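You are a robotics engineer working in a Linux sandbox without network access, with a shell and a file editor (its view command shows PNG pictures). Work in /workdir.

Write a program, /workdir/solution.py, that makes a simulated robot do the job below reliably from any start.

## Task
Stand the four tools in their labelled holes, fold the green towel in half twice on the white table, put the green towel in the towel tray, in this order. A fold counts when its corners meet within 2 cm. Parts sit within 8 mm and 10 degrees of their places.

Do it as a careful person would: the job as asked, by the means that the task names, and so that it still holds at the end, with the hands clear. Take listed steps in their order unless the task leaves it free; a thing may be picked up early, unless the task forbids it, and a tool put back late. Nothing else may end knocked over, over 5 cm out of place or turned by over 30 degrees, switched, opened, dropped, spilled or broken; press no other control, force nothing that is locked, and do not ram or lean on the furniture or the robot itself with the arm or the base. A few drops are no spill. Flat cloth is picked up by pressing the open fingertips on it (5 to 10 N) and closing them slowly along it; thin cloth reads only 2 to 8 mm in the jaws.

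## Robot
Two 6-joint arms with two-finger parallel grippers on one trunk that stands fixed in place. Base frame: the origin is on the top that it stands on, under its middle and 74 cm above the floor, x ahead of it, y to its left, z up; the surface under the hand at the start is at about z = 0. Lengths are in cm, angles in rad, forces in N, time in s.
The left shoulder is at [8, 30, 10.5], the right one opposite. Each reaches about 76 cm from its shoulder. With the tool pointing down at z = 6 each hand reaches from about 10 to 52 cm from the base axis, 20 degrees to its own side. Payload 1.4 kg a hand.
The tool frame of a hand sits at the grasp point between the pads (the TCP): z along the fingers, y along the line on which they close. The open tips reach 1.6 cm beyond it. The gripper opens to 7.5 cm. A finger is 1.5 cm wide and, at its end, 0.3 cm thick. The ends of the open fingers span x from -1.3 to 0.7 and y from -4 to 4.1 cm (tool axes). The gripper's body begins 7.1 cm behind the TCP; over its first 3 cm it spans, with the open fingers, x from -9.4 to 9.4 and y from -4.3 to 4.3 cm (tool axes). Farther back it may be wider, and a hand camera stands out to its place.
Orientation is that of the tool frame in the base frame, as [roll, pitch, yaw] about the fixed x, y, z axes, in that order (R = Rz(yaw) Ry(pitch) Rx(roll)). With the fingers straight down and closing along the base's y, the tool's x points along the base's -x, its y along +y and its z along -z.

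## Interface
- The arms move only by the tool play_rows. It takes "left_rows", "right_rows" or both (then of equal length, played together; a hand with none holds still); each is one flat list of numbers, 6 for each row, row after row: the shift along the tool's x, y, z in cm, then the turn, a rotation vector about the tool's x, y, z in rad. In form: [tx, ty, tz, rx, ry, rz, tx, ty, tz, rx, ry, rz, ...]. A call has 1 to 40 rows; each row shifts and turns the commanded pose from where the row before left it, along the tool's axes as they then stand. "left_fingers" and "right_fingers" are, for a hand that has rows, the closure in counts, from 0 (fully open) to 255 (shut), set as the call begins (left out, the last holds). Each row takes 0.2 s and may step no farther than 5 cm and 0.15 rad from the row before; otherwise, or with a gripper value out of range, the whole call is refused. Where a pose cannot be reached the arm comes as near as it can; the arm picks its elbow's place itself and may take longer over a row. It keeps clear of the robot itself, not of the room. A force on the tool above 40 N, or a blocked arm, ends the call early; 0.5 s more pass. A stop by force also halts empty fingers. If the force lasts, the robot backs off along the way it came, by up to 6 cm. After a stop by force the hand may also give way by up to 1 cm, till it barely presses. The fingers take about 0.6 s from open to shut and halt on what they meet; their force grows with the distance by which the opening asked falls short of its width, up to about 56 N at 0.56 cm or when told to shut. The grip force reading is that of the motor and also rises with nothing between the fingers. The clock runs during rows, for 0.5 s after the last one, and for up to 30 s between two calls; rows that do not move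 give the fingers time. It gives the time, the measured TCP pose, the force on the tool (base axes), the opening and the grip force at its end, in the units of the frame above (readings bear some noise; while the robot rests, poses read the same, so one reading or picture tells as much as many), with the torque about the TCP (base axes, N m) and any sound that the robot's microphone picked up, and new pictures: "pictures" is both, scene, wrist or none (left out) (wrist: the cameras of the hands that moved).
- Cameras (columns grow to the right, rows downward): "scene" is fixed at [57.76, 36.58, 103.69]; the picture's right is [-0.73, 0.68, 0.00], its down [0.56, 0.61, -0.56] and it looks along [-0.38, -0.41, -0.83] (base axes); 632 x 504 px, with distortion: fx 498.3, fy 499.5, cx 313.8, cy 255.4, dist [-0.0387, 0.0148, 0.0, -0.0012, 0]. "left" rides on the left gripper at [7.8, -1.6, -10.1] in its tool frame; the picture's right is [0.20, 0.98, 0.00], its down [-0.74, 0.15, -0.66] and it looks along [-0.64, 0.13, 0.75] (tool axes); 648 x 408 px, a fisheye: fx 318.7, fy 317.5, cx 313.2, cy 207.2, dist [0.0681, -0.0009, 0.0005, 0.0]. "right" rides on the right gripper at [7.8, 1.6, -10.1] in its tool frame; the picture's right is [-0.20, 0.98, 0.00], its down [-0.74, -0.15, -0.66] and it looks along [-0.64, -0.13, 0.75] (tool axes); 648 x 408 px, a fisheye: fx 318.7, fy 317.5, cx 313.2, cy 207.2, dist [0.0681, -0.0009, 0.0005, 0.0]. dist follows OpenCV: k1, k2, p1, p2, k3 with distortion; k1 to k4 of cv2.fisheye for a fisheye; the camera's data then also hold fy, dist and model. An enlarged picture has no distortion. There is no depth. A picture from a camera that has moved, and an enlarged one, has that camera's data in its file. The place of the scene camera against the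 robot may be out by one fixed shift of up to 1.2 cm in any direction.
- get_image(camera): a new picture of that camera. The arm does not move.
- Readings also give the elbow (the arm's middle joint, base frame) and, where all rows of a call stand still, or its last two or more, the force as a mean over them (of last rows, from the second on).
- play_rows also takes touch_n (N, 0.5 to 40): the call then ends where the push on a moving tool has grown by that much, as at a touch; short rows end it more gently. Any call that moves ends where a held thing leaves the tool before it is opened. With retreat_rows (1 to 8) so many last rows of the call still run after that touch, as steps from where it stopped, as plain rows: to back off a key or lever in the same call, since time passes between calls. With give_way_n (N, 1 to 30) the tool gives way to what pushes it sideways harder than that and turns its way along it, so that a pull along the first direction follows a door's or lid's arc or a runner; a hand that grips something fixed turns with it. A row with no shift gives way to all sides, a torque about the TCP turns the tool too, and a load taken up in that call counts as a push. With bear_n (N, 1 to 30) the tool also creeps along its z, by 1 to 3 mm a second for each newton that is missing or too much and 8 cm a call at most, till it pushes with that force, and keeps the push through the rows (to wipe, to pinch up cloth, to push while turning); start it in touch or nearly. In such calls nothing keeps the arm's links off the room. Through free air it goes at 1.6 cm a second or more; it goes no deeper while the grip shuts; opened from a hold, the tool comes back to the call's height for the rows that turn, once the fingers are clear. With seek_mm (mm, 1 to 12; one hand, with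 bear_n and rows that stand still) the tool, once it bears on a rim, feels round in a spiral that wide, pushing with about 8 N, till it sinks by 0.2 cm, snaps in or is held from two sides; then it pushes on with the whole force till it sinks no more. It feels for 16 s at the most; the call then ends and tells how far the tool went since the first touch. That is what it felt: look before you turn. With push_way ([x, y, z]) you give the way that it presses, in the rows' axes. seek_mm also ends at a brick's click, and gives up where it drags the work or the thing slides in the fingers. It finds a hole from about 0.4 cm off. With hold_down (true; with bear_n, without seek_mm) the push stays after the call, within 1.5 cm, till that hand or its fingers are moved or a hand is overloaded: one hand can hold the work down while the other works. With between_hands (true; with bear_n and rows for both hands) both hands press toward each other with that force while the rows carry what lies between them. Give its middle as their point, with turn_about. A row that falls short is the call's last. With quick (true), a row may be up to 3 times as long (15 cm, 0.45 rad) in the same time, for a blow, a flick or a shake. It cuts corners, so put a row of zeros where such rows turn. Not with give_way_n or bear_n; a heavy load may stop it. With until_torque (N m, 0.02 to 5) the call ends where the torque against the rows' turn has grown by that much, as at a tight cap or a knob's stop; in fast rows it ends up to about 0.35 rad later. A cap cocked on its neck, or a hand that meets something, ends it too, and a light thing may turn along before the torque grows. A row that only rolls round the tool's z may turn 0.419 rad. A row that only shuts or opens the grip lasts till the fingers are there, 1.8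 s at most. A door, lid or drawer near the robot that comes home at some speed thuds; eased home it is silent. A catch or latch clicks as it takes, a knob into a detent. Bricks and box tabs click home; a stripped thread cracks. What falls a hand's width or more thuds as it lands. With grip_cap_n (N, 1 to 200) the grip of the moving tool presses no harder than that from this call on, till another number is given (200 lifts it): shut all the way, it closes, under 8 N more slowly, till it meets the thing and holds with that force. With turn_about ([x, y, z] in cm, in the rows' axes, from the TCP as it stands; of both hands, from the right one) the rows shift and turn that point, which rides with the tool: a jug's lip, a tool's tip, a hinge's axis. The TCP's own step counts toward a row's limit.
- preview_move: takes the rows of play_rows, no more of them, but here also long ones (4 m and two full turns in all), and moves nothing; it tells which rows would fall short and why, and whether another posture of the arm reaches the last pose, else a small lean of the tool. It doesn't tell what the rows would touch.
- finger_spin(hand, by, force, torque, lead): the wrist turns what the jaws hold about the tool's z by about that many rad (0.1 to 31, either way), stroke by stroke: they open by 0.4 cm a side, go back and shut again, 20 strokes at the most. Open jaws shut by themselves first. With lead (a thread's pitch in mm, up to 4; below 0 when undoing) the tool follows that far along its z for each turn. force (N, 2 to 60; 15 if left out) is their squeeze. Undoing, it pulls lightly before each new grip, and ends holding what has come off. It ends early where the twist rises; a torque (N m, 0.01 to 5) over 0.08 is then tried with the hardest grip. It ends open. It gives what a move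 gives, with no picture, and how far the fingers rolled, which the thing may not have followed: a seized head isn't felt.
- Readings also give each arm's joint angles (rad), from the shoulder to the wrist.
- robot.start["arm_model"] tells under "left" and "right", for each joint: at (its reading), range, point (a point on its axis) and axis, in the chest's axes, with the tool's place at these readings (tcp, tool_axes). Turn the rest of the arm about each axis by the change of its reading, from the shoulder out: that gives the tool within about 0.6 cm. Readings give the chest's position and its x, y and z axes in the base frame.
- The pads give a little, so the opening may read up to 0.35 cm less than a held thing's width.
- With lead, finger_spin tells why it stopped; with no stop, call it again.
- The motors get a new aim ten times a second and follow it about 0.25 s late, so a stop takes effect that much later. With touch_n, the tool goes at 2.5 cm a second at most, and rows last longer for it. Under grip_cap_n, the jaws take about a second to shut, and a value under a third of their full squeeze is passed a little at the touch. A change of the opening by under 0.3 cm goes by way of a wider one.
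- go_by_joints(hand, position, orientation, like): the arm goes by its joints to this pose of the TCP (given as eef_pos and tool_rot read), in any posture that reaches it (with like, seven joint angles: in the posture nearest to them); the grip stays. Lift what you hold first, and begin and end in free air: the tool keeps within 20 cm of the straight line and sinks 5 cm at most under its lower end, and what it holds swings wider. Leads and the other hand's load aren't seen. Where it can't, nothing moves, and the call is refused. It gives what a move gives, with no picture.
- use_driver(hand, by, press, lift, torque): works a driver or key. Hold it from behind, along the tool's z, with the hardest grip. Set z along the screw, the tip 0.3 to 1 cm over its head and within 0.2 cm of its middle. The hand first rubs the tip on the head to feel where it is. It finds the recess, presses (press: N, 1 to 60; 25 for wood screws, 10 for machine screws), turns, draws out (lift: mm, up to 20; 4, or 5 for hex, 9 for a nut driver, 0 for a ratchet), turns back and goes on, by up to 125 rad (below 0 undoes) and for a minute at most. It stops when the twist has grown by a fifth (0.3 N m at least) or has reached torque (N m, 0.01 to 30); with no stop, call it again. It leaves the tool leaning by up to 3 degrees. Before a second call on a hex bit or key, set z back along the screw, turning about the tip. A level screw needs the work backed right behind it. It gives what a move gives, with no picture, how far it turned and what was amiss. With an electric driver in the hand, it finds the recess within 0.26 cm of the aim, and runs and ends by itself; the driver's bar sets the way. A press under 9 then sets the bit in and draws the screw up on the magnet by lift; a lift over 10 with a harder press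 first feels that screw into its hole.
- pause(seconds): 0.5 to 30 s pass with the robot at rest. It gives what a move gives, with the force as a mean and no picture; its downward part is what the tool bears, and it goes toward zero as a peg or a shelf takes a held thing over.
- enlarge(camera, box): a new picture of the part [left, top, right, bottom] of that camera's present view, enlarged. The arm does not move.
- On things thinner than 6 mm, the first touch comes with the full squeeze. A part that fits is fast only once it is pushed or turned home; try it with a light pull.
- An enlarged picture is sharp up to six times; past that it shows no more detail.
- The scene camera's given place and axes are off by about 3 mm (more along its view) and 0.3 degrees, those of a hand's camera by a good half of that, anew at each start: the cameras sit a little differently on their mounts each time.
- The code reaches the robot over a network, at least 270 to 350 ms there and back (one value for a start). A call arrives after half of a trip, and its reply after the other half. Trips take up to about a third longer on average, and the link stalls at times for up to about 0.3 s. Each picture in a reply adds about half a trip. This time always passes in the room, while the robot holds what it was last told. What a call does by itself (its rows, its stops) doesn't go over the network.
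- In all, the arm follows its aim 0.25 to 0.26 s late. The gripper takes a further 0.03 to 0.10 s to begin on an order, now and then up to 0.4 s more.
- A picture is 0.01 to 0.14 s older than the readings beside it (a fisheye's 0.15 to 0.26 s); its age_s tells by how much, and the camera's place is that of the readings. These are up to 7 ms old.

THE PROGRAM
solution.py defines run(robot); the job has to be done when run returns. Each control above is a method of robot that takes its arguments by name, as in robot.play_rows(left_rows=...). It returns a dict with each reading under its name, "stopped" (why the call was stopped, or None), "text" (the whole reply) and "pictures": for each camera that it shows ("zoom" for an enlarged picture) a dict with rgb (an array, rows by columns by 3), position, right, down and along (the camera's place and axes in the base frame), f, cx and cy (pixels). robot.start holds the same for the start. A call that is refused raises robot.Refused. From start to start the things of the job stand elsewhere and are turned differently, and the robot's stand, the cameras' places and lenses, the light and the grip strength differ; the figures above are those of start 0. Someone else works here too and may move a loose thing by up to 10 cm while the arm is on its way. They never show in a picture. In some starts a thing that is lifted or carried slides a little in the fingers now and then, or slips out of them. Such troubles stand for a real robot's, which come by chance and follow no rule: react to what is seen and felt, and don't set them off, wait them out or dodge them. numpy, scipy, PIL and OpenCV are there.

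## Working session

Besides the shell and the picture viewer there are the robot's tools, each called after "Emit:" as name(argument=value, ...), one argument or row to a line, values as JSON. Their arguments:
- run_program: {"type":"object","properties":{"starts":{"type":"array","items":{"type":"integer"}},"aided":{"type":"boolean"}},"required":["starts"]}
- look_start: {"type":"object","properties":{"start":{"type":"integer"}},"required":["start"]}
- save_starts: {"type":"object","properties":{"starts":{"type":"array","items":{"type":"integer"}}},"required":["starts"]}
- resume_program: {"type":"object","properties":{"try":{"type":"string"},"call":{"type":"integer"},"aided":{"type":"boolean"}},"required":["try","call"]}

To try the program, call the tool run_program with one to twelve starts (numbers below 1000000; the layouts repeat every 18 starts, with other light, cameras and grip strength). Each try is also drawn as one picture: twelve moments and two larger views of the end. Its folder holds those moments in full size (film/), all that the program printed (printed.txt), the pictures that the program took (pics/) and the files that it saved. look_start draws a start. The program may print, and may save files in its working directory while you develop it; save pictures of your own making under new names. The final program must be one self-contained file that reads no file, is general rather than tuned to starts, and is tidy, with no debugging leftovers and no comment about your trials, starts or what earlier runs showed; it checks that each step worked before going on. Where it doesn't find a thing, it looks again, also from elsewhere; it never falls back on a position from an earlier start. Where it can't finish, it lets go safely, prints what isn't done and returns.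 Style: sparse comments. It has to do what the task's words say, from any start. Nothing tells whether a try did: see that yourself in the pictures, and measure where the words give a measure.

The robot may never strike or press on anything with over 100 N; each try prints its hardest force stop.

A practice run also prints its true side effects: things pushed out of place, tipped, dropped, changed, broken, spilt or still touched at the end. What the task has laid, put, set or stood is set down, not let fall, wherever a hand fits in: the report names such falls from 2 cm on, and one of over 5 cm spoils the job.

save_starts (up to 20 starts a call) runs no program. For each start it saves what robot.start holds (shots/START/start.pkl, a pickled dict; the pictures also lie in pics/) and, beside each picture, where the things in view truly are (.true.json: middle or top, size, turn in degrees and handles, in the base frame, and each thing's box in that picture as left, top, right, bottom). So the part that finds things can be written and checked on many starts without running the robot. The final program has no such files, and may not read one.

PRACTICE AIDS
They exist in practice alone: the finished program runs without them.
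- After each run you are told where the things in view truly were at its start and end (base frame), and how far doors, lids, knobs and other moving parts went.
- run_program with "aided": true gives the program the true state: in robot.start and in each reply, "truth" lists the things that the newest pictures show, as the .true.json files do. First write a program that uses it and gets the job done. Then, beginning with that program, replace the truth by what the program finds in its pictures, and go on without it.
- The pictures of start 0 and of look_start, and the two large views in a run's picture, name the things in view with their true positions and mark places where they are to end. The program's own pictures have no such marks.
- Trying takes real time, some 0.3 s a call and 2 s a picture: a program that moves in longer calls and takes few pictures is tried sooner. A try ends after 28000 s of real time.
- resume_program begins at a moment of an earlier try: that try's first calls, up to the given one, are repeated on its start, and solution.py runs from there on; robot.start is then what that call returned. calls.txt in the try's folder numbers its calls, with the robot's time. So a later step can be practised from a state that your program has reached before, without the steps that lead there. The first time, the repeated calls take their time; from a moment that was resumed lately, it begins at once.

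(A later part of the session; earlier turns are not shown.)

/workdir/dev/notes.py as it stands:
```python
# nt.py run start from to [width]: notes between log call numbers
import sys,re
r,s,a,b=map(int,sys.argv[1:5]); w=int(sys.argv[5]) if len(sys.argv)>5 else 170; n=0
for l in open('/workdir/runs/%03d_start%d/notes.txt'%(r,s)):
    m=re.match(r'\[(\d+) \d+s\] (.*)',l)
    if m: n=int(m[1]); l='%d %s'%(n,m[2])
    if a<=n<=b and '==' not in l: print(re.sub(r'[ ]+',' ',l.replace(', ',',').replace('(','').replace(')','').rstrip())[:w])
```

```bash
cd /workdir && cat src/75_clamps.py src/70_hands.py
```

```text
FRONT, OVERHANG, GRIP_DEPTH, LOW_PITCH = TABLE_HIGH[0], 2.3, 2.4, 0.45


def sideways(arm, point, slope, pitch, yaw=0.0):
    """The hand reaching in and down from its own side. The pitch turns the held end up about the line between the hands."""
    rot = turn(yaw * UP) @ turn([0, -pitch, 0]) @ turn(arm.side * (slope - np.pi / 2) * AHEAD) @ pointing(0)
    return Pose(point - rot @ TIP, rot)


class Clamps:
    """Both hands reach in from the sides and hold the corners of the towel's far end flat between their fingers."""

    def __init__(self, hands):
        self.hands, self.rig, self.arms = hands, hands.rig, hands.rig.arms
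        self.pitches, self.grips, self.span = {}, {}, 0.0

    def pose(self, arm, point, pitch, yaw=0.0):
        """The hand at as low a slope as it can take."""
        space = Space(arm, self.hands.fixtures, arm.opening)
        for slope in np.arange(0.7, 1.5, 0.04):
            pose = sideways(arm, point, slope, pitch, yaw)
            if arm.margin(pose) > 0.1 and space.room(pose.raised((1.5 if point[0] > FRONT else 0.5) - self.hands.levels[arm])) > 0:
                return pose
        raise Failed(f"out of the {arm.name} hand's reach")

    def go(self, points, step=1.0):
        self.rig.move({arm: [self.pose(arm, point, self.pitches[arm])] for arm, point in points.items()}, step=step)
        self.hands.check_hold()

    def feel(self, arm, way):
        self.hands.stay([arm], rest=8, bear_n=3.5, push_way=(way @ arm.pose.rot).tolist())

    def come_beside(self, arm, shape, corner):
        """Feels for the table's top and its edge, and gives the place for the fingertips at the corner."""
        beside = at([FRONT + 2.4, corner.to_world([-1.8, 1, 0])[1]], 0)
        pitch = self.pitches[arm] = next((pitch for pitch in np.arange(0, LOW_PITCH, 0.05)
                                          if arm.margin(sideways(arm, beside + 3 * UP, 0.7, pitch)) > 0.12), LOW_PITCH)
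        above = sideways(arm, corner.to_world([0, OVERHANG + 3, 5.8]), 0.85, pitch)
        self.rig.travel(Space(arm, self.hands.around(arm)), above, jaws=6.0)
        self.rig.go(arm, above.raised(-2))
        self.feel(arm, -UP)
        level = min(arm.pose.to_world(finger_points(arm.opening, side))[:, 2].min() for side in (1, -1))
        self.hands.levels[arm] = np.clip(level, -1.2, 1.2)
        beside += [0, self.hands.offset(arm, shape, corner.to_world([1, 3, 0]))[1], self.hands.levels[arm] - 0.3]
        self.rig.go(arm, above.raised(0.5), self.pose(arm, beside + 4 * UP, pitch + 0.1))
        self.go({arm: beside})
        self.feel(arm, -AHEAD)
        beside[0] = tip_of(arm)[0] + 0.3
        note("felt", arm.name, level, pitch, beside)
        self.rig.settle({arm: self.pose(arm, beside, pitch)}, 0.15, 2)
        return beside - [0, arm.side * (GRIP_DEPTH + 1.8), 0]

    def grip(self, shape, corners):
        spots = {arm: self.come_beside(arm, shape, corners[arm]) for arm in self.arms}
        self.go(spots)
        self.go(spots)
        dev_look(self.hands, corners, "around")  #DEV
        self.hands.stay(self.arms, jaws=0, grip_cap_n=7, rest=6)
        self.hands.stay(self.arms, jaws=0, grip_cap_n=200)
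        self.hands.holding = set(self.arms)
        self.grips = {arm: at(tip_of(arm) - corners[arm].pos, self.hands.levels[arm]) for arm in self.arms}
        self.span = (tip_of(self.rig.left) - tip_of(self.rig.right))[1]
        note("gripped", [arm.opening for arm in corners], list(self.grips.values()), self.span)
        dev_look(self.hands, corners, "clamped")  #DEV
        self.hands.check_hold()

    def abreast(self, middle, yaw):
        return {arm: middle + arm.side * self.span / 2 * heading(yaw + np.pi / 2) + self.hands.levels[arm] * UP
                for arm in self.arms}

    def middle(self):
        return np.mean([tip_of(arm) - self.hands.levels[arm] * UP for arm in self.arms], 0)

    def carry(self, *stations):
        """Each station gives the point between the hands, their pitch and their yaw."""
        stations = [np.hstack(station) for station in stations]
        steps = np.vstack([np.linspace(a, b, int(norm(b - a) / 2.5) + 2)[1:] for a, b in zip(stations, stations[1:])])
        reply = self.rig.move({arm: [self.pose(arm, self.abreast(step[:3], step[4])[arm], *step[3:]) for step in steps]
                               for arm in self.arms}, step=1.5, rest=2)
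        self.hands.check_hold()
        if reply["stopped"]:
            raise Failed(reply["stopped"].split(";")[0])

    def draw_in(self, length):
        """Lets the cloth hang before the table and draws it in over the edge, until its free end lies on the table."""
        y = self.middle()[1]
        self.carry((self.middle(), LOW_PITCH, 0), ([FRONT + 4, y, length - 1.3], 1.3, 0))
        dev_look(self.hands, [], "hanging")  #DEV
        self.carry((self.middle(), 1.3, 0), ([FRONT + 4, y, length - 11], 1.3, 0), ([FRONT - 10, y, 0.45 * length], 1.1, 0),
                   ([FRONT + 1.5 - 0.76 * length, y, 0.43 * length], LOW_PITCH, 0))
        dev_look(self.hands, [], "drawn in")  #DEV

    def over(self, corners, back, height):
        points = {arm: corners[arm].pos + self.grips[arm] + [-back, 0, height] for arm in self.arms}
        excess = (points[self.rig.left] - points[self.rig.right])[1] - self.span
        return {arm: point - [0, arm.side * excess / 2, 0] for arm, point in points.items()}

    def lay_on(self, corners):
        """Brings the held corners forward onto these."""
        self.carry(*[(point, LOW_PITCH, 0) for point in (self.middle(), np.mean(list(self.over(corners, 7, 6.5).values()), 0))])
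        self.go(self.over(corners, 1.2, 2))
        self.shift_to(self.over(corners, 0.2, 1.4))
        dev_look(self.hands, self.arms, "low")  #DEV
        self.release()

    def shift_to(self, points):
        """The last small step. It leaves the hands' distance alone, which would only strain the taut cloth."""
        steps = {arm: point - tip_of(arm) for arm, point in points.items()}
        sideward = np.mean(list(steps.values()), 0)[1]
        self.rig.move({arm: [arm.pose.moved([step[0], sideward, step[2]])] for arm, step in steps.items()}, step=0.5)

    def release(self):
        self.hands.holding = set()
        self.hands.stay(self.arms, jaws=1.4, rest=1)
        dev_look(self.hands, self.arms, "opened")  #DEV
        self.rig.move({arm: [arm.pose.moved([0, arm.side * aside, up]) for aside, up in ((1, 0.7), (3.5, 2), (4, 5))]
                       for arm in self.arms}, step=0.8)


TIP, AHEAD = vec(0.2, 0, 1.6), heading(0)
WORK_AREA = Map([18, -50], [50, 6], 5.0).points()
PINCH_PRESS_N, LEVEL_PRESS_N, EMPTY = 8, 11, 0.07


def tip_of(arm):
    return arm.pose.to_world(TIP)


def hand_at(point, yaw, tilt=0.0):
    rot = pointing(yaw, tilt)
    return Pose(point - rot @ TIP, rot)


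def drawn_back(pose, height):
    """The hand moved along its fingers until its tips are at this height."""
    return pose.moved(pose.rot[:, 2] * (height - pose.to_world(TIP)[2]) / pose.rot[2, 2])


def reaching(arm, point, yaw, lean=0.0):
    """The hand with its fingertips at the point, tipped outward as far as it has to be; None if out of reach."""
    outward = bearing(point - arm.base)
    pose = hand_at(point, outward + np.clip(wrap(yaw - outward), -1.9, 1.9)).turned(turn(lean * heading(yaw)), point)
    return arm.eased(pose, 0.06, TIP, heading(yaw)) or arm.eased(pose, 0.06, TIP)


class Pinch:
    """A place to pinch the cloth, aimed by a corner near it. The ridge that it raises runs along the hand's yaw."""

    def __init__(self, point, yaw, jaws, corner, frames=()):
        self.point, self.yaw, self.jaws, self.corner, self.frames = point, wrap(yaw), jaws, corner, frames

    def path(self, pose):
        """Where a hand goes that draws the cloth along from the first of the frames through the others."""
        return [Pose(frame.to_world(self.frames[0].to_local(pose.pos)), frame.rot @ self.frames[0].rot.T @ pose.rot)
                for frame in self.frames[1:]]


class Hands:
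    """Pinches, moves and releases cloth."""

    def __init__(self, rig):
        self.rig, self.fixtures, self.obstacles, self.holding = rig, [], [], set()
        self.levels, self.yaws, self.leans = (dict.fromkeys(rig.arms, 0.0) for _ in range(3))
        self.misses = 0

    def other(self, arm):
        return self.rig.left if arm is self.rig.right else self.rig.right

    def around(self, arm):
        centres, radii = all_balls(self.other(arm), self.other(arm).pose)
        return self.obstacles + [lambda points: (cdist(points, centres) - radii).min(1) - 1.0]

    def stance(self, arm, pinch, offset=0.0, spare=0.14):
        """The most upright hand that has both fingertips on the table at the pinch; None if there is none."""
        space = Space(arm, self.obstacles, pinch.jaws)
        for tilt in sorted(np.linspace(-0.45, 0.45, 31), key=abs):
            pose = hand_at(pinch.point + offset, pinch.yaw, tilt)
            if all(min(arm.margin(pose), arm.margin(pose.raised(1.5))) > spare < space.room(pose.moved(0.6 * UP - offset))
                   for pose in [pose] + pinch.path(pose)):
                return pose
        return None

    def feasible(self, arm, point, yaws, jaws, corner):
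        """The pinch with the first of the yaws that the arm can take; None if there is none."""
        options = (Pinch(point, yaw, jaws, corner) for yaw in yaws)
        return next((option for option in options if self.stance(arm, option)), None)

    def offset(self, arm, shape, corner, expected=None):
        """How far off a corner of the towel lies by the arm's readings, judged by the hand's own camera."""
        view, around = self.rig.hand_view(arm), 0.0 if expected is None else expected
        view.pos = view.pos - around
        offset = shape.offset_in(view, corner, self.levels[arm] + 0.1)
        if offset is None and expected is None:
            raise Failed("the towel is no longer as it was")
        return expected if offset is None else around + offset

    def come_down(self, shape, pinches):
        for arm, pinch in pinches.items():
            self.yaws[arm], self.leans[arm] = pinch.yaw, 0.0
            space = Space(arm, self.around(arm), max(pinch.jaws, arm.opening))
            self.rig.travel(space, reaching(arm, pinch.point + 5 * UP, pinch.yaw), jaws=pinch.jaws, rest=1)
        return {arm: self.offset(arm, shape, pinch.corner) for arm, pinch in pinches.items()}

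    def pinch(self, shape, pinches, within=0.8):
        """Takes the cloth and tells where the fingers came down on it."""
        offsets = self.come_down(shape, pinches)
        for attempt in range(3):
            eased = self.press(pinches, offsets)
            self.level_fingers(pinches)
            self.levels.update({arm: np.clip(tip_of(arm)[2] - 0.1, -1.2, 1.2) for arm in pinches})
            errors = {arm: at(tip_of(arm) - self.offset(arm, shape, pinch.corner, offsets[arm]) - pinch.point, 0)
                      for arm, pinch in pinches.items()}
            note("down", [(arm.name, errors[arm][:2], self.levels[arm], self.leans[arm]) for arm in pinches])
            if attempt == 2 or all(norm(np.cross(errors[arm], heading(pinch.yaw))) < within for arm, pinch in pinches.items()):
                break
            self.ease_off(eased)
            offsets = {arm: offsets[arm] - errors[arm] for arm in pinches}
        self.stay(pinches, rest=2, bear_n=PINCH_PRESS_N)
        self.stay(pinches, rest=3, bear_n=PINCH_PRESS_N, jaws=0, grip_cap_n=7)
        self.stay(pinches, jaws=0, grip_cap_n=200)
        self.holding |= set(pinches)
        self.ease_off(eased)
        note("gripped", [arm.opening for arm in pinches], Cs())
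        self.misses = (self.misses + 1) % 4
        self.check_hold()
        self.misses = 0
        return {arm: pinch.point + errors[arm] for arm, pinch in pinches.items()}

    def shove(self, shape, pinches):
        """Draws the towel over the table under the open fingertips."""
        eased = self.press(pinches, self.come_down(shape, pinches))
        if len(pinches) == 1:
            self.level_fingers(pinches)
        paths = {arm: pinch.path(arm.pose) for arm, pinch in pinches.items()}
        self.rig.move(paths, step=0.9, bear_n=5)
        self.rig.move({arm: path[-1:] for arm, path in paths.items()}, bear_n=5)
        note("shoved", [(tip_of(arm), arm.force, arm.margin(arm.pose)) for arm in pinches], Cs())
        self.ease_off(eased)
        self.rig.move({arm: [arm.eased(arm.pose.raised(5))] for arm in pinches})

    def face(self, arm, tip, yaw, distance):
        """Looks along yaw at the towel that hangs from the other hand; gives the camera's place and its ray to the tip."""
        plumb = tip_of(self.other(arm))
        space = Space(arm, self.around(arm) + [rod(tip, plumb, distance / 2)])
        self.rig.travel(space, hand_at(tip - distance * heading(yaw) + 2 * UP, yaw, 1.2), jaws=FULL_OPENING, rest=2)
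        view = self.rig.hand_view(arm)
        return view.pos, lowest_ray(view, plumb)

    def sight_tip(self, arm, tip):
        """Finds the lowest point of the hanging towel by looking from two places at its height."""
        for _ in range(3):
            (first, first_ray), (place, ray) = (self.face(arm, tip, bearing(tip - arm.base) + side, 14) for side in (-0.4, 0.05))
            reach = np.linalg.lstsq(np.c_[-first_ray, ray][:2], (first - place)[:2], rcond=None)[0][1]
            plumb = (tip_of(self.other(arm)) - place)[:2] @ ray[:2]
            before, tip = tip, place + np.clip(reach, plumb - 10, plumb + 10) * ray
            note("sighted", tip, reach - plumb, Cs())
            if abs(tip[2] - before[2]) < 5:
                return tip
        raise Failed("the towel's lowest corner is not to be made out")

    def catch(self, arm, tip, yaw, depth):
        """Grips the lowest point of the hanging towel, from below so that no other cloth gets between the fingers."""
        way = heading(yaw)
        place, ray = self.face(arm, tip, yaw, 8)
        tip = tip + np.clip(place + ray * norm((tip - place)[:2]) - tip, -2, 2)
        note("near", tip, yaw, Cs())
        aims = (hand_at(tip + (1.3 + depth) * way + depth * UP, yaw, tilt) for tilt in np.linspace(1.95, 1.3, 14))
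        space = Space(arm, self.obstacles)
        aim = next((aim for aim in aims if min(space.room(aim), space.room(aim.moved(-8 * way))) > 1), None)
        if aim is None:
            return False
        self.rig.go(arm, aim.moved(-7.5 * way), aim, step=1.0)
        self.rig.settle({arm: aim}, 0.2)
        dev_look(self, [arm], "around")  #DEV
        self.stay([arm], jaws=0, grip_cap_n=8, rest=8)
        note("caught %.2f" % arm.opening, Cs())
        if arm.opening < 0.7:
            self.stay([arm], jaws=0, grip_cap_n=200)
        if EMPTY <= arm.opening < 0.7:
            self.holding.add(arm)
        else:
            self.stay([arm], jaws=FULL_OPENING, grip_cap_n=200)
        self.yaws[arm] = yaw
        self.rig.go(arm, aim.moved(-8 * way + 3 * UP * (arm in self.holding)), step=2.0)
        return arm in self.holding

    def press(self, pinches, offsets):
        """Presses the fingertips down. Gives for each hand the step that takes the strain off its joints again."""
        aims = {arm: self.stance(arm, pinch, offsets[arm], 0.05) for arm, pinch in pinches.items()}
        if not all(aims.values()):
            raise Failed("the towel is out of reach")
        aims = {arm: aim.turned(turn(self.leans[arm] * heading(pinches[arm].yaw)), aim.to_world(TIP)) for arm, aim in aims.items()}
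        aims = {arm: drawn_back(aim.raised(self.levels[arm]), self.levels[arm] + 1.4) for arm, aim in aims.items()}
        braces = {arm: arm.braced(aim, PINCH_PRESS_N) for arm, aim in aims.items()}
        self.rig.move({arm: [aim] for arm, aim in aims.items()}, step=1.2)
        self.rig.settle(aims, 0.15, 1 if self.holding else 3)
        self.rig.move({arm: [aim] * 4 + [aim.toward(drawn_back(braces[arm], aim.to_world(TIP)[2]), part)
                                         for part in np.linspace(0, 1, 8)] for arm, aim in aims.items()},
                      rest=2, bear_n=PINCH_PRESS_N)
        return {arm: Pose(aim.pos - braces[arm].pos + UP, aim.rot @ braces[arm].rot.T) for arm, aim in aims.items()}

    def ease_off(self, steps):
        self.rig.move({arm: [Pose(arm.pose.pos + step.pos, step.rot @ arm.pose.rot)] for arm, step in steps.items()}, step=1.2)

    def level_fingers(self, arms):
        """Leans each pressing hand in ever smaller steps away from the fingertip that bears, until both do."""
        steps = dict.fromkeys(arms, 0.0)
        for _ in range(10):
            pending = [arm for arm in arms if not 0 < abs(steps[arm]) < 0.012 and abs(self.leans[arm]) < 0.19]
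            if not pending:
                return
            for arm in pending:
                torque = (arm.torque - np.cross(tip_of(arm) - arm.pose.pos, arm.force) / 100) @ heading(self.yaws[arm])
                steps[arm] = np.copysign(steps[arm] / (2 if torque * steps[arm] < 0 else 1) or 0.04, torque)
            self.lean({arm: steps[arm] * (arm in pending) for arm in arms}, bear_n=LEVEL_PRESS_N)

    def lean(self, angles, **options):
        for arm, angle in angles.items():
            self.leans[arm] += angle
        self.rig.move({arm: [arm.pose.turned(turn(angle * heading(self.yaws[arm])), tip_of(arm))]
                       for arm, angle in angles.items()}, rest=2, **options)

    def check_hold(self):
        for arm in self.holding:
            if arm.opening < EMPTY:
                raise Failed(f"the {arm.name} hand does not hold the towel")

    def stay(self, arms, **options):
        return self.rig.move({arm: [arm.pose] for arm in arms}, **options)

    def carry(self, tracks, yaws=None, step=2.0, **options):
        """Moves the fingertips through the points in step with each other, turning the hands on the way."""
        tracks = {arm: np.array([tip_of(arm), *points]) for arm, points in tracks.items()}
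        run = np.r_[0, np.cumsum(np.max([np.linalg.norm(np.diff(t, axis=0), axis=1) for t in tracks.values()], 0))]
        marks = np.linspace(0, run[-1], int(run[-1] / step) + 2)
        paths = {}
        for arm, track in tracks.items():
            points = np.transpose([np.interp(marks, run, axis) for axis in track.T])
            angles = np.linspace(self.yaws[arm], (yaws or self.yaws)[arm], len(marks))
            paths[arm] = [reaching(arm, point, yaw) for point, yaw in zip(points[1:], angles[1:])]
            if not all(paths[arm]) or min(map(Space(arm, self.fixtures, arm.opening).room, paths[arm])) < 0:
                raise Failed(f"no clear way for the {arm.name} hand")
        self.yaws.update(yaws or {})
        reply = self.rig.move(paths, step=1.5 * step, **options)
        self.check_hold()
        if reply["stopped"]:
            raise Failed(reply["stopped"].split(";")[0])

    def tighten(self, most):
        """Draws the right hand away until the cloth between the hands is taut, and gives their distance."""
        left, right = self.rig.arms
        for _ in range(7):
            span = tip_of(right) - tip_of(left)
            pulls = vec(left.force @ unit(span), -right.force @ unit(span))
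            note("taut?", norm(span), pulls)
            if norm(span) > most - 0.7 or pulls.min() > 2 and pulls.mean() > 3.5:
                break
            self.carry({left: [tip_of(left)], right: [tip_of(right) + min(2, most - norm(span)) * unit(span)]}, rest=3)
        return norm(tip_of(right) - tip_of(left))

    def lay(self, ends, way, profile):
        """Draws the hanging cloth along way and down; the profile gives distances before the ends and heights."""
        self.carry({arm: [at(end - back * way, self.levels[arm] + height) for back, height in profile]
                    for arm, end in ends.items()}, step=1.6, rest=1)

    def hang(self, points, yaws):
        self.carry({arm: [at(tip_of(arm), max(tip_of(arm)[2], point[2] / 3)), point] for arm, point in points.items()},
                   yaws, rest=3)
        note("hanging", [arm.opening for arm in points], Cs())
        if VERBOSE: self.rig.zoom(box_corners(np.mean(list(points.values()), 0) * [1, 1, 0.5], [10, 12 * len(points), 15]))  #DEV

    def release(self, arms):
        self.holding -= set(arms)
        if arms:
            self.stay(arms, jaws=4.5, rest=2)
            self.carry({arm: [tip_of(arm) + 6 * UP] for arm in arms})

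    def let_go(self):
        """Lowers whatever is still held onto the table, opens and lifts the hands."""
        held = [arm for arm in self.rig.arms if arm in self.holding and arm.opening >= EMPTY and tip_of(arm)[2] > 3]
        self.holding = set()
        for arm in self.rig.arms:
            with suppress(Failed):
                if held and arm not in held:
                    self.rig.stand_aside(arm, WORK_AREA, self.around(arm), always=True)
        with suppress(Failed):
            spots = {arm: at(np.clip(tip_of(arm), [26, -28, 0], [32, -12, 0]), 2) for arm in held}
            if held:
                self.carry({arm: [at(spot, tip_of(arm)[2] - 2), spot] for arm, spot in spots.items()})
        with suppress(Failed):
            self.release([arm for arm in self.rig.arms if arm.opening < 3 or tip_of(arm)[2] < 3])
```

```bash
cd /workdir && cat src/60_cloth.py src/30_rig.py src/24_room.py
```

```text
TOWEL_SHORT, TOWEL_LONG = 28.0, 38.5
TOWEL_DIAGONAL, TOWEL_AREA = np.hypot(TOWEL_SHORT, TOWEL_LONG), TOWEL_SHORT * TOWEL_LONG
TABLE = Map(TABLE_LOW, TABLE_HIGH + [7, 0], 0.2)


def green_in(view):
    return (grown(colour_mask(view, "green"), 3) & colour_mask(view, "green", 0.8)).astype(np.float32)


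class Corner:
    def __init__(self, pos, inward, angle):
        self.pos, self.inward, self.angle = pos, inward, angle

    def inset(self, distance):
        return self.pos + distance * self.inward


class Edge:
    """The straight line between two corners of the outline, from the left one to the right one."""

    def __init__(self, shape, ends):
        self.right, self.left = sorted(ends, key=lambda corner: corner.pos[1])
        self.middle, self.length = (self.left.pos + self.right.pos) / 2, norm(self.right.pos - self.left.pos)
        self.along = unit(self.right.pos - self.left.pos)
        self.inward = np.cross(UP, self.along) * np.sign(np.cross(UP, self.along) @ (self.left.inward + self.right.inward))
        self.line = np.linspace(self.left.pos, self.right.pos, 40)
        self.free, self.follows_cloth = shape.depth(self.line) < 1.6, shape.depth(self.line).min() > -2.5
        self.square = [corner for corner, side in ((self.left, 1), (self.right, -1)) if abs(corner.angle - 1.6) < 0.35
                       and corner.inward @ unit(side * self.along + self.inward) > np.cos(0.25)]
        self.clean = len(self.square) == 2 and self.free.all() and abs(self.length - TOWEL_LONG) < 1.6


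class Shape:
    """The towel's outline on the table."""

    def __init__(self, view, mask):
        self.view, self.mask = view, mask
        inside, outside = (np.maximum(ndimage.distance_transform_edt(part) - 0.5, 0) for part in (mask, ~mask))
        self.depths = ndimage.gaussian_filter((inside - outside) * TABLE.cell, 0.8)
        self.area = mask.sum() * TABLE.cell ** 2
        self.middle = at(TABLE.xy[mask].mean(0), 0)
        rim = ndimage.gaussian_filter1d(TABLE.low + outline(mask)[:, ::-1] * TABLE.cell, 1.0, axis=0, mode="wrap")
        run = np.r_[0, np.cumsum(np.linalg.norm(np.diff(rim, axis=0), axis=1))]
        steps = np.arange(0, run[-1], 0.2)
        self.rim = np.c_[np.interp(steps, run, rim[:, 0]), np.interp(steps, run, rim[:, 1]), 0 * steps]

    def corners(self, widest=2.4):
        """The outline's outward bends, each with the angle between its sides."""
        before, after = (unit(np.roll(self.rim, steps, 0) - self.rim) for steps in (18, -18))
        angles = np.arccos(np.clip((before * after).sum(1), -1, 1))
        sharpest = np.flatnonzero((angles == ndimage.minimum_filter1d(angles, 25, mode="wrap")) & (angles < widest))
        found = [Corner(self.rim[i], unit(before[i] + after[i]), angles[i]) for i in sharpest]
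        return [corner for corner in found if self.depth(corner.inset(0.7)) > 0]

    def nearest_corner(self, point):
        return min(self.corners(3.0), key=lambda corner: norm(corner.pos - point)).inset(1.5)

    def depth(self, points):
        """How far inside the outline the points are."""
        cells = TABLE.cells(points)
        return ndimage.map_coordinates(self.depths, cells.reshape(-1, 2).T, order=1, mode="nearest").reshape(cells.shape[:-1])

    def edges(self):
        return [Edge(self, ends) for ends in combinations(self.corners(), 2)]

    def rim_from(self, starts, way):
        """Where the outline is crossed on the way out from these points."""
        tracks = starts[:, None] + np.arange(0, 45, 0.05)[:, None] * way
        return tracks[np.arange(len(starts)), np.argmin(self.depth(tracks) > 0, 1)]

    def side(self, starts, way):
        """A point of the straight side that is met on the way out from these points, and its outward direction."""
        dx, dy, x, y = cv2.fitLine(self.rim_from(starts, way)[:, :2].astype(np.float32), cv2.DIST_L1, 0, 0.01, 0.01).ravel()
        return vec(x, y, 0), vec(dy, -dx, 0) * np.sign(vec(dy, -dx, 0) @ way)

    def end(self, inside, way, across):
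        """The frame at the corner of a strip that lies toward way and across; x runs along the end, y into the strip."""
        point, way = self.side(inside + np.linspace(-3, 3, 15)[:, None] * across, way)
        beside, across = self.side(point - np.linspace(1.5, 8, 15)[:, None] * way, across)
        point, way = self.side(beside - np.linspace(1.5, 12, 15)[:, None] * across, way)
        corner = np.linalg.lstsq([way, across], [point @ way, beside @ across], rcond=None)[0]
        return Pose(corner, np.c_[unit(across @ way * way - across), -way, UP])

    def seam(self, edge):
        """How plainly a dark line follows the edge where it crosses the cloth."""
        band = np.linspace(edge.left.pos, edge.right.pos, 300)[:, None] + np.linspace(-2, 2, 61)[:, None] * edge.inward
        shade = np.log(sample(self.view.rgb[..., 1].astype(np.float32), self.view.project(band)) + 8)
        groove = ndimage.gaussian_filter(shade, (4, 4)) - ndimage.gaussian_filter(shade, (4, 1))
        inside = self.depth(band) > 1.0
        return float((groove * inside).max(1)[inside[:, 30]].mean()) if inside[:, 30].any() else 0.0

    def offset_in(self, view, point, level, slack=4.0):
        """How far off the outline around the point appears in a hand's picture, or None if it looks different."""
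        near = Map(point - 5 - slack, point + 5 + slack, 0.1)
        margin = int(slack / near.cell)
        known = near.picture(view, level, (~view.blind).astype(np.float32))
        seen = (2 * near.picture(view, level, green_in(view)) - 1) * known
        expected = 2 * sample(self.mask.astype(np.float32), TABLE.cells(near.xy)[..., ::-1]) - 1
        weight = np.exp(-((near.xy - point[:2]) ** 2).sum(-1) / 18).astype(np.float32)
        inner = np.s_[margin:-margin, margin:-margin]
        match = cv2.matchTemplate(seen, (expected * weight)[inner], cv2.TM_CCORR)
        match /= cv2.matchTemplate(known, weight[inner], cv2.TM_CCORR) + 1
        shifts = (np.moveaxis(np.indices(match.shape), 0, -1) - margin) * near.cell
        best = np.unravel_index(np.argmax(match - 0.003 * (shifts ** 2).sum(-1)), match.shape)
        note("match", shifts[best], match[best])
        return at(shifts[best], 0) if match[best] > 0.68 and abs(shifts[best]).max() < slack - 0.15 else None


class Oblong:
    """The rectangle around an outline, with its axes nearest to those of the base."""

    def __init__(self, shape):
        middle, _, degrees = cv2.minAreaRect(shape.rim[:, :2].astype(np.float32))
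        self.shape, self.pose = shape, Pose(at(middle, 0), turn(UP * wrap(np.radians(degrees), np.pi / 2)))
        self.ahead, self.leftward, _ = self.pose.rot.T
        self.size = np.ptp(self.pose.to_local(shape.rim), axis=0)
        self.fill = shape.area / self.size[:2].prod()


def lowest_ray(view, plumb):
    """The ray to the lowest point of the towel that hangs from plumb, scaled to reach out one cm on the level."""
    rays = np.vstack([np.empty((0, 3))] + [view.rays(pixels_of(blob)) for blob in blobs(green_in(view) > 0.5, 80)])
    rays /= np.linalg.norm(rays[:, :2], axis=1, keepdims=True)
    points = view.pos + rays * norm((plumb - view.pos)[:2])
    rays = rays[(np.linalg.norm((points - plumb)[:, :2], axis=1) < 15) & (points[:, 2] > 6)]
    if not len(rays):
        raise Failed("the lifted towel is not to be seen")
    return rays[rays[:, 2] < rays[:, 2].min() + 0.006].mean(0)


def find_towel(view):
    found = blobs(closed(TABLE.picture(view, 0.2, green_in(view)) > 0.5, 1), 40 / TABLE.cell ** 2)
    return Shape(view, ndimage.binary_fill_holes(found[0])) if found else None


class Arm(Kinematics):
    def __init__(self, name, start):
        super().__init__(start["arm_model"][name])
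        self.name = name
        self.read(start)

    def read(self, reply):
        if self.name + "_eef_pos" not in reply:
            return
        rot = Rotation.from_euler("xyz", reply[self.name + "_tool_rot"]).as_matrix()
        self.pose = Pose(reply[self.name + "_eef_pos"], rot)
        self.joints = self.from_reading(reply[self.name + "_joint angles"])
        self.force = np.array(reply.get(self.name + "_mean force", reply[self.name + "_ft_force"]), float)
        self.torque = np.array(reply[self.name + "_torque"], float)
        self.opening = reply[self.name + "_gripper_width"]


class Rig:
    """The robot, with moves given as poses in the base frame."""

    def __init__(self, robot):
        self.robot = robot
        self.left, self.right = Arm("left", robot.start), Arm("right", robot.start)
        self.arms = (self.left, self.right)
        self.scene = View(robot.start["pictures"]["scene"])

    def call(self, control, **arguments):
        reply = getattr(self.robot, control)(**arguments)
        for arm in self.arms:
            arm.read(reply)
        return reply

    def move(self, paths, step=3.0, swing=0.13, jaws=None, rest=0, **options):
        """Plays one list of poses for each moving arm, at most step cm and swing rad a row."""
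        poses = {arm: [arm.pose] for arm in paths}
        for goals in zip(*paths.values()):
            legs = [(poses[arm], poses[arm][-1], goal) for arm, goal in zip(paths, goals)]
            count = int(max(max(norm(b.pos - a.pos) / step, a.angle_to(b) / swing) for _, a, b in legs)) + 1
            for track, a, b in legs:
                track.extend(a.toward(b, (i + 1) / count) for i in range(count))
        rows = {arm: [[*a.to_local(b.pos), *rotvec(a.rot.T @ b.rot)] for a, b in zip(track, track[1:])]
                + [[0.0] * 6] * rest for arm, track in poses.items()}
        for first in range(0, len(next(iter(rows.values()))), 40):
            for arm in paths:
                options[arm.name + "_rows"] = np.round(rows[arm][first:first + 40], 5).ravel().tolist()
                if jaws is not None:
                    opening = jaws[arm] if isinstance(jaws, dict) else jaws
                    options[arm.name + "_fingers"] = int(round(255 * (1 - opening / FULL_OPENING)))
            reply = self.call("play_rows", **options)
            if reply["stopped"]:
                break
        return reply

    def go(self, arm, *poses, **options):
        return self.move({arm: poses}, **options)

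    def settle(self, goals, within=0.08, tries=3):
        """Takes up the lag of the soft joints."""
        for _ in range(tries):
            if max(norm(arm.pose.pos - goal.pos) for arm, goal in goals.items()) > within:
                self.move({arm: [goal] for arm, goal in goals.items()})

    def travel(self, space, goal, **options):
        for _ in range(2):
            reply = self.go(space.arm, *space.route(goal), **options)
            if reply["stopped"]:
                raise Failed(reply["stopped"].split(";")[0])
            if norm(space.arm.pose.pos - goal.pos) < 1.5:
                return
        raise Failed(f"the {space.arm.name} hand did not arrive")

    def hides(self, arm, pose, points):
        """The share of the points that the arm would hide from the scene camera."""
        centres, radii = all_balls(arm, pose)
        return np.mean([(from_segment(centres, point, self.scene.pos) - radii).min() < 1.5 for point in points])

    def stand_aside(self, arm, points, obstacles=(), always=False):
        """Folds the arm up over its base if that shows the scene camera more of the points."""
        space = Space(arm, obstacles, arm.opening)
        folded = [Pose(arm.base + 15 * heading(yaw) + 18 * UP, pointing(yaw, 0.33)) for yaw in np.linspace(-2, 2, 21)]
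        poses = [arm.pose] * (not always) + [pose for pose in folded if space.room(pose) > 2
                                             and not (always and abs(pose.pos[1]) < abs(arm.base[1]) - 1)]
        goal = min(poses, key=lambda pose: self.hides(arm, pose, points) + 0.0003 * norm(pose.pos - arm.pose.pos),
                   default=arm.pose)
        if norm(goal.pos - arm.pose.pos) > 1.5:
            self.travel(space, goal, step=4.0)

    def hand_view(self, arm):
        view = View(self.call("get_image", camera=arm.name)["pictures"][arm.name])
        view.blind = grown(hand_outline(view, arm), 5)
        return view

    def scene_view(self):
        return self.from_scene(self.call("get_image", camera="scene")["pictures"]["scene"])

    def zoom(self, points):
        """An enlarged scene picture that holds these points."""
        pixels = np.clip(self.scene.project(points), 0, self.scene.size - 1)
        box = [*np.floor(pixels.min(0)), *np.ceil(pixels.max(0))]
        return self.from_scene(self.call("enlarge", camera="scene", box=[int(v) for v in box])["pictures"]["zoom"])

    def from_scene(self, picture):
        view = View(picture)
        view.pos, view.rot = self.scene.pos, self.scene.rot
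        hidden = np.zeros(view.blind.shape, np.uint8)
        for arm in self.arms:
            hidden |= grown(hand_outline(view, arm), view.scale(arm.pose.pos))
            for centre, radius in zip(*all_balls(arm, arm.pose)):
                pixel = np.clip(view.project(centre), -9000, 9000).astype(int)
                cv2.circle(hidden, pixel.tolist(), int((radius + 1) * view.scale(centre)), 1, -1)
        view.blind = hidden > 0
        return view

    def calibrate_scene(self):
        """Corrects the scene camera's place by the arms' drilled base plates."""
        view = self.scene_view()
        sightings = [(arm.base, plate_pixel(view, arm.base)) for arm in self.arms]
        pos, rot = view.pos, view.rot

        def errors(x):
            view.pos, view.rot = pos + 0.7 * x[:3], turn(0.004 * x[3:]) @ rot
            return np.concatenate([x] + [(view.project(base) - seen) / 0.4 for base, seen in sightings
                                         if seen is not None])
        errors(least_squares(errors, np.zeros(6)).x)
        note("scene shift", view.pos - pos, [s is not None for _, s in sightings])
        self.scene = view


def hand_outline(view, arm):
    parts = [finger_points(arm.opening, 1), finger_points(arm.opening, -1), PALM]
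    return np.any([view.covered_by(arm.pose.to_world(part)) for part in parts], 0)


def plate_pixel(view, base):
    def band(image):
        image = image.astype(np.float32)
        return cv2.GaussianBlur(image, (0, 0), 1.5) - cv2.GaussianBlur(image, (0, 0), 4)

    area, slack = Map(base - [8, 14.5, 0], base + [8, 14.5, 0], 0.1), 30
    x, y = np.moveaxis(abs(area.xy - base[:2]), -1, 0)
    light = (x > 3.5) | (y > 10) | (np.hypot(x - 2, abs(y - 7) - 2) < 0.3)
    pattern = (band(light) * (y > 4.3))[slack:-slack, slack:-slack]
    inside = shrunk(area.picture(view, image=np.ones(view.rgb.shape[:2], np.uint8)), 8)
    seen = np.clip(band(np.log(area.picture(view).mean(2) + 10)), -0.2, 0.2) * inside
    _, score, _, (column, row) = cv2.minMaxLoc(cv2.matchTemplate(seen, pattern, cv2.TM_CCORR) / (pattern ** 2).sum())
    return view.project(base + vec(row - slack, column - slack, 0) * area.cell) if score > 0.15 else None


FULL_OPENING = 7.5
TABLE_LOW, TABLE_HIGH = vec(-19, -63.5), vec(50, 35.5)
# Finger plate outline in the tool frame: x, z and thickness.
FINGER = np.array([[0.6, 1.6, 0.3], [-0.9, 1.6, 0.3], [-2.4, 0, 0.6], [-4.2, -2, 1.2], [-6.6, -4, 1.9],
                   [-9.5, -5.3, 2.4], [-9.5, -6.8, 2.4], [0.7, -6.8, 2.4], [0.7, -5.3, 2.4], [0.6, -0.5, 0.7]])
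PALM = box_corners([-4.4, 0, -7.3], [5.1, 4.3, 1.1])


def finger_points(opening, side, plate=FINGER):
    x, z, thickness = plate.T
    return np.vstack([np.c_[x, side * (opening / 2 + outer * thickness), z] for outer in (0, 1)])


def hand_balls(arm, opening):
    """Centres and radii of balls that outline the hand, in the tool frame."""
    rim = np.vstack([np.linspace(a, b, 4)[1:] for a, b in zip(FINGER, np.roll(FINGER, 1, 0))])
    plate = np.vstack([rim, [[-1, -1, 0.9], [-1.5, -3, 1.6], [-3.5, -3.5, 1.8], [-2, -5, 2.3], [-5, -5, 2.3]]])
    palm = np.array([[x, y, -7.3] for x in np.linspace(-8.4, -0.4, 5) for y in np.linspace(-3.2, 3.2, 4)])
    camera = vec(8.6, 1.7 * arm.sign[0], -10.7)
    parts = [(finger_points(opening, 1, plate), 0), (finger_points(opening, -1, plate), 0), (palm, 1.1),
             (np.linspace([-4.4, 0, -10], [-4.4, 0, -17], 3), 3.5), (np.linspace([-1, 0, -11.8], camera, 6), 0.6),
             (camera[None], 1.9)]
    return np.vstack([p for p, _ in parts]), np.concatenate([np.full(len(p), r) for p, r in parts])


def link_balls(arm, joints):
    shoulder, elbow, pitch, wrist = arm.chain(joints)
    motor = wrist + 5.8 * turn(UP * joints[0]) @ turn([0, sum(joints[1:4]), 0]) @ UP
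    centres = np.vstack([np.linspace(shoulder, elbow, 6), np.linspace(elbow, pitch, 6)[1:], wrist, motor])
    return centres, vec(4.5, 4, 4, 4, 4, 5.5, 5.5, 5, 4, 4, 4.3, 3.8, 4.5)


def all_balls(arm, pose):
    hand, links = hand_balls(arm, arm.opening), link_balls(arm, arm.inverse(pose))
    return np.vstack([pose.to_world(hand[0]), links[0]]), np.r_[hand[1], links[1]]


def from_segment(points, a, b):
    along = np.clip((points - a) @ (b - a) / max((b - a) @ (b - a), 1e-9), 0, 1)
    return np.linalg.norm(points - a - along[..., None] * (b - a), axis=-1)


def rod(a, b, radius):
    return lambda points: from_segment(points, np.asarray(a, float), np.asarray(b, float)) - radius


def block(pose, corners):
    middle, half = corners.mean(0), np.ptp(corners, axis=0) / 2

    def distance(points):
        out = abs(pose.to_local(points) - middle) - half
        return np.linalg.norm(np.maximum(out, 0), axis=-1) + np.minimum(out.max(-1), 0)
    return distance


def walls(points):
    return (points[..., :2] - TABLE_LOW).min(-1) + 0.5


def on_table(points, margin=0.0):
    return np.all((points[..., :2] > TABLE_LOW + margin) & (points[..., :2] < TABLE_HIGH - margin), -1)


class Space:
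    """The room that an arm, with what it holds, has among the obstacles."""

    def __init__(self, arm, obstacles=(), opening=FULL_OPENING, load=None):
        self.arm = arm
        self.obstacles = [walls, rod([0, 0, 0], [0, 0, 90], 3.0), rod([0, 0, 0], [0, 0, 5], 5.0), *obstacles]
        self.centres, self.radii = hand_balls(arm, opening)
        self.bulky = self.centres[:, 2] < -3
        if load is not None:
            self.centres, self.radii = np.vstack([self.centres, load[0]]), np.r_[self.radii, load[1]]
            self.bulky = np.r_[self.bulky, np.zeros(len(load[1]), bool)]

    def room(self, pose):
        arm = self.arm
        if arm.margin(pose) < 0:
            return -9.0
        hand, joints = pose.to_world(self.centres), arm.inverse(pose)
        links, radii = link_balls(arm, joints)
        points = np.vstack([hand, links])
        outside = np.min([obstacle(points) for obstacle in self.obstacles], 0) - np.r_[self.radii, radii]
        own = np.minimum(rod(arm.base, arm.base + 10 * UP, 5.0)(hand), rod(*arm.chain(joints)[:2], 5.3)(hand))
        return float(min(outside.min(), 2 * (own - self.radii).min(), (hand[:, 2] - self.radii)[self.bulky].min()))

    def route(self, goal, wanted=2.0):
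        """Up, across by the joints and down again, no higher or wider than needed."""
        arm, best = self.arm, (-9.0, None)
        if goal is None or arm.margin(goal) < 0:
            raise Failed(f"out of the {arm.name} hand's reach")
        start = arm.forward(np.clip(arm.joints, arm.low + 0.002, arm.high - 0.002))
        ends = [(end, max(self.room(end), 0.3)) for end in (start, goal)]

        def spare(pose):
            needs = [room + 0.15 * norm((pose.pos - end.pos)[:2]) for end, room in ends]
            return self.room(pose) - min(wanted, *needs)

        def column(end):
            poses = [end] + [arm.eased(end.raised(height)) for height in range(3, 22, 3)]
            return list(takewhile(lambda pose: pose is end or pose is not None and spare(pose) > -0.3, poses))

        rise, fall = column(start), column(goal)
        for up, down, out in sorted(product(range(len(rise)), range(len(fall)), (0, 2, 4, -2)), key=norm):
            middle = (arm.inverse(rise[up]) + arm.inverse(fall[down])) / 2
            via = arm.forward(middle + 0.1 * out * vec(0, 1, -1, 0, 0, 0))
            if spare(via) < best[0]:
                continue
            across = arm.sweep(rise[up], via)[1:] + arm.sweep(via, fall[down])[1:-1]
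            least = min(map(spare, across))
            if least > best[0] + 0.1:
                best = least, rise[1:up + 1] + across + fall[down::-1]
            if least > -0.1:
                break
        note("route", up, down, out, best[0]) if best[0] < -0.1 else 0
        if best[1] is None or min(map(self.room, best[1][1:-1]), default=1) < min(0.1, self.room(start)):
            raise Failed(f"no clear way for the {arm.name} hand")
        return best[1]
```

```bash
cd /workdir && python3 dev/sm.py 67 60 61 64 70 | cut -c1-260; cat dev/e26.py; cat dev/lm.py | head -40
```

```text
60: @89 UNRAVEL g.16 c116:0.00 c129:0.16 span134:45.7 @142 SMOOTH g.18,.15 @177 FOLD_ONCE g.18,.19 @251 FOLD_TWICE <no clear way for the right hand> @271 UNRAVEL g.18 c305:0.16 span312:45.1 @320 SMOOTH g.22,.45 @350 UNRAVEL g.24 c377:0.21 span383:45.2 @391 UNR
61: @85 UNRAVEL g.15 c113:0.16 span118:45.6 @126 SMOOTH g.22,.2 @160 FOLD_ONCE g.16,.18 @236 FOLD_TWICE <no clear way for the right hand> @258 UNRAVEL g.25 c290:0.21 span300:44.5 @308 UNRAVEL g.26 c340:0.34 span349:40.5 @357 FOLD_ONCE <the towel did not come t
64: @96 UNRAVEL g.23 c121:0.16 span127:45.6 @135 SMOOTH g.28,.2 @165 FOLD_ONCE <the towel did not come to lie at the table's e> @231 FOLD_ONCE <the towel did not come to lie at the table's e> @301 FOLD_ONCE <the towel did not come to lie at the table's e> @371
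70: @87 UNRAVEL g.22 c115:0.16 span122:45.3 @130 SMOOTH g.24,.24 @162 FOLD_ONCE <the towel did not come to lie at the table's e> @231 FOLD_ONCE <the towel did not come to lie at the table's e> @300 FOLD_ONCE <the towel did not come to lie at the table's e> @36
MAX_HUNTS = 3; MAX_REAL = 1800; VERBOSE = True
# lm.py run start cols size n1 n2 ... : montage of logged pictures (log call numbers), cropped round the green; n:cam picks the camera
import sys,cv2,numpy as np,pickle
def pics(run,start):
    out={}
    with open('/workdir/runs/%03d_start%d/log.pkl'%(run,start),'rb') as f:
        while True:
            try: e=pickle.load(f)
            except Exception: break
            if e[3]['pictures']: out[e[0]]=list(e[3]['pictures'].values())[0]['rgb']
    return out
cols,size=int(sys.argv[1]),int(sys.argv[2]); ims=[]; full=False
for a in sys.argv[3:]:
    if a=='full': full=True; continue
    if a=='crop': full=False; continue
    if '_' in a: run,start=map(int,a.split('_')); P=pics(run,start); continue
    n=max(k for k in P if k<=int(a))
    im=cv2.imdecode(P[n],1)[:,:,::-1].copy(); h=cv2.cvtColor(im,cv2.COLOR_BGR2HSV)
    m=cv2.morphologyEx(((h[...,0]>38)&(h[...,0]<70)&(h[...,1]>80)&(h[...,2]>25)).astype(np.uint8),cv2.MORPH_OPEN,np.ones((9,9)))
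    if m.any():
        k,lab,st,_=cv2.connectedComponentsWithStats(cv2.dilate(m,np.ones((15,15)))); m=(lab==1+np.argmax(st[1:,4])).astype(np.uint8)
    x,y,w,hh=cv2.boundingRect(m) if m.any() and not full else (20,20,im.shape[1]-40,im.shape[0]-40)
    W=max(w+40,int((hh+40)*4/3)); s=size/W
    o=cv2.warpAffine(cv2.GaussianBlur(im,(0,0),0.45/s) if s<0.8 else im,np.float32([[s,0,size/2-s*(x+w/2)],[0,s,size*3/8-s*(y+hh/2)]]),(size,size*3//4),flags=cv2.INTER_CUBIC)
    cv2.putText(o,'%d:%d'%(start,n),(4,14),0,0.45,(0,0,255),1); ims.append(o)
while len(ims)%cols: ims.append(np.zeros_like(ims[0]))
cv2.imwrite('/workdir/v/m.png',np.vstack([np.hstack(ims[i:i+cols]) for i in range(0,len(ims),cols)]))
```

```bash
cd /workdir && python3 dev/notes.py 67 64 160 232 230; echo; python3 dev/notes.py 67 70 160 232 230 | grep -v match; echo; python3 dev/notes.py 67 60 245 272 230
```

```text
165 698 [[26.9,-40.4],91,[43.6,-38.6],99,[41.9,-0.2],97,[25.0,-0.5],95] [[32.8,0.2,0.3],[42.5,-0.5,0.1],[44.0,-39.3,0.1],[37.0,-37.1,0.2]],0.61,3.1
165 flaps [[41.92,-0.17],[ 43.55,-38.58],2,np.True_,0.0,0.12]
165 end [42.28 0.07 0. ] [ 44.02 -39.12 0. ] [[32.8,0.2,0.3],[42.5,-0.5,0.1],[44.0,-39.3,0.1],[37.0,-37.1,0.2]]
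168 match [-3.6 0.9] 0.966
169 match [-0.2 -0.3] 0.976
174 shoved [[39.66,-6.66, 0.33],[-3. ,-0.1, 4.7],0.380,[ 42.78,-30.08, 0.2 ],[ 0.7,-0.1, 7.7],0.441] [[42.8,1.1,1.1],[52.0,0.1,0.0],[51.6,-38.8,-0.2],[45.0,-36.2,0.3]]
180 end [51.88 0.95 0. ] [ 51.63 -37.74 0. ] [[43.5,1.0,0.9],[52.2,0.5,-0.2],[52.7,-38.0,-1.6],[46.8,-36.4,0.3]]
183 match [ 0.7 -0.3] 0.978
184 match [-1.4 -0.5] 0.968
191 shoved [[43.67,-7.57, 0.32],[-3.7, 3.9, 4.5],0.149,[ 41.28,-29.93, 0.24],[-2.6, 1.2, 7.6],0.458] [[43.5,0.9,1.1],[52.2,0.5,-0.2],[52.7,-38.0,-1.6],[46.9,-36.7,0.3]]
197 end [51.85 0.91 0. ] [ 51.47 -37.88 0. ] [[43.5,0.9,1.0],[52.2,0.5,-0.2],[52.6,-38.1,-1.9],[47.1,-37.1,0.4]]
200 match [ 0.7 -0.2] 0.982
201 match [ 0.4 -0.9] 0.966
208 shoved [[43.61,-7.56, 0.29],[-4.9, 4.7, 5.1],0.162,[ 43.18,-30.35, 0.21],[-2.8, 1.2, 7.3],0.413] [[43.4,0.8,1.2],[52.1,0.5,-0.2],[52.6,-38.1,-1.9],[47.2,-37.5,0.4]]
214 end [51.83 0.99 0. ] [ 51.57 -37.85 0. ] [[43.5,0.8,1.0],[52.1,0.5,-0.2],[52.8,-38.1,-2.0],[47.4,-37.6,0.4]]
217 match [ 0.8 -0.2] 0.981
218 match [ 0.4 -0.9] 0.962
223 shoved [[43.64,-7.38, 0.3 ],[-4.3, 3.7, 5. ],0.131,[ 43.08,-30.33, 0.24],[1.1,2.7,8.6],0.404] [[43.4,0.7,1.2],[52.1,0.5,-0.2],[52.7,-38.1,-2.0],[47.4,-37.6,0.5]]
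Trying again: the towel did not come to lie at the table's edge
231 646 [[34.5,0.5],92,[36.8,-39.1],90,[51.0,-37.4],112,[51.5,1.0],93] [[43.5,0.7,1.0],[52.1,0.5,-0.2],[52.8,-38.2,-2.4],[47.8,-37.7,0.5]],0.59,3.2
231 flaps [[51.49, 1.04],[ 50.97,-37.44],2,np.True_,0.0,0.22]
231 end [51.91 1.05 0. ] [ 51.47 -38.21 0. ] [[43.5,0.7,1.0],[52.1,0.5,-0.2],[52.8,-38.2,-2.4],[47.8,-37.7,0.5]]

162 729 [[27.1,-38.9],99,[45.5,-37.4],96,[42.1,1.2],99,[26.1,0.1],98] [[35.3,-0.1,0.3],[42.1,1.3,0.1],[45.5,-37.8,0.1],[34.4,-37.7,0.3]],0.62,3.1
162 flaps [[42.14, 1.22],[ 45.49,-37.45],2,np.True_,0.0,-0.5]
162 end [42.53 1.55 0. ] [ 46.05 -37.43 0. ] [[35.3,-0.1,0.3],[42.1,1.3,0.1],[45.5,-37.8,0.1],[34.4,-37.7,0.3]]
173 shoved [[42.69,-7. , 0.82],[-5.5, 5.1, 5.1],0.103,[ 42.92,-29.04, 0.12],[-2.3,-0.5, 7.9],0.452] [[44.8,-1.0,0.3],[50.3,0.9,0.1],[50.4,-38.2,0.1],[39.6,-36.8,0.3]]
179 end [51.26 1.44 0. ] [ 53.56 -37.51 0. ] [[45.6,-0.6,0.3],[50.9,1.3,0.1],[52.4,-37.8,-1.0],[41.7,-37.1,0.3]]
190 shoved [[42.6 ,-6.93, 0.84],[ 0.8,-1. , 6.9],0.131,[ 41.3 ,-29.55, 0.22],[ 3. ,-0.7, 7.8],0.507] [[45.5,-0.6,0.3],[50.9,1.3,0.1],[52.5,-37.8,-0.8],[41.7,-37.4,0.7]]
196 end [51.36 1.44 0. ] [ 53.39 -37.33 0. ] [[45.5,-0.6,0.3],[50.9,1.3,0.1],[52.3,-37.6,-0.6],[41.6,-37.4,0.6]]
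206 shoved [[42.72,-8.7 , 1.01],[ 1. ,-0.9, 6. ],0.159,[ 42.07,-29.42, 0.15],[4.8,0.4,7.6],0.497] [[45.5,-0.7,0.3],[50.9,1.3,0.1],[52.3,-37.6,-0.5],[41.6,-37.4,0.5]]
212 end [51.32 1.47 0. ] [ 53.26 -37.25 0. ] [[45.6,-0.7,0.3],[50.9,1.3,0.1],[52.2,-37.6,-0.5],[41.5,-37.5,0.5]]
223 shoved [[42.74,-8.69, 0.98],[-2. , 2.8, 5. ],0.151,[ 42.25,-29.47, 0.11],[ 3.5,-0.1, 9.2],0.500] [[45.6,-0.8,0.3],[50.9,1.2,0.1],[52.3,-37.6,-0.4],[41.5,-37.5,0.5]]
Trying again: the towel did not come to lie at the table's edge
231 722 [[33.7,-38.1],94,[52.7,-36.9],103,[51.0,1.2],97,[35.3,0.6],95] [[45.8,-0.8,0.3],[51.0,1.2,0.1],[52.2,-37.7,-0.4],[41.2,-37.8,0.3]],0.62,2.8
231 flaps [[51. , 1.21],[ 52.73,-36.89],2,np.True_,0.0,-0.43]
231 end [51.41 1.46 0. ] [ 53.19 -37.48 0. ] [[45.8,-0.8,0.3],[51.0,1.2,0.1],[52.2,-37.7,-0.4],[41.2,-37.8,0.3]]

246 opened [[45.3,-2.3,1.6],[43.7,-36.9,1.5]] [[44.0,-38.0,3.2],[42.3,-38.3,0.1],[42.3,-0.1,0.1],[44.7,-0.6,2.7]]
 ! 247 None ['right hand out of reach,approached as far as the arm can: row 10 row 10: joint 4 at its end 1 is at the shoulder; short by 0.8 cm and 0.0 rad']
251 517 [[33.6,-39.2],94,[45.5,-38.3],104,[44.8,0.3],96,[32.7,0.4],91] [[44.6,-38.5,2.5],[42.3,-38.3,0.1],[42.3,-0.1,0.1],[45.2,-0.1,1.7]],0.45,2.5
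251 strip? [13.28 39.81 0. ] 0.979 [-2.3, 0.2,-2.4],[-2.9, 0. ,-1.6],[ 0.6,38.4,-0.8],'max 38.5 38.5'
251 end [32.32 0.48 0. ] [45.19 0.42 0. ] [[44.6,-38.5,2.5],[42.3,-38.3,0.1],[42.3,-0.1,0.1],[45.2,-0.1,1.7]]
254 match [0. 0.2] 0.97
255 match [ 0.7 -0.2] 0.965
261 shoved [[42.3 ,-6.22, 0.29],[-2.7,-2.3, 8.7],0.200,[20.76,-6.1 , 0.8 ],[-1.9,-2.1, 7.3],0.327] [[13.2,-12.7,1.7],[13.2,-12.3,0.1],[51.6,-11.7,0.0],[51.3,-14.7,1.0]]
267 end [52.66 0.54 0. ] [ 52.95 -12.66 0. ] [[13.9,-12.9,1.8],[13.9,-12.3,0.1],[51.9,-9.8,-1.1],[52.4,-12.8,0.6]]
268 route 7 0 4 -1.684
Trying again: no clear way for the right hand
271 538 [[14.2,-14.9],102,[52.8,-12.4],95,[52.7,0.1],93,[13.0,-1.5],86] [[13.9,-12.9,1.8],[13.9,-12.3,0.1],[51.9,-9.8,-1.1],[52.4,-12.8,0.6]],0.46,1.8
271 strip? [40.23 13.86 0. ] 0.965 [ 0. , 0.6,-1.7],[-0.5, 3. ,-1.7],[38.5, 0.1,-1.2],'max 38.5 38.5'
271 flaps []
```

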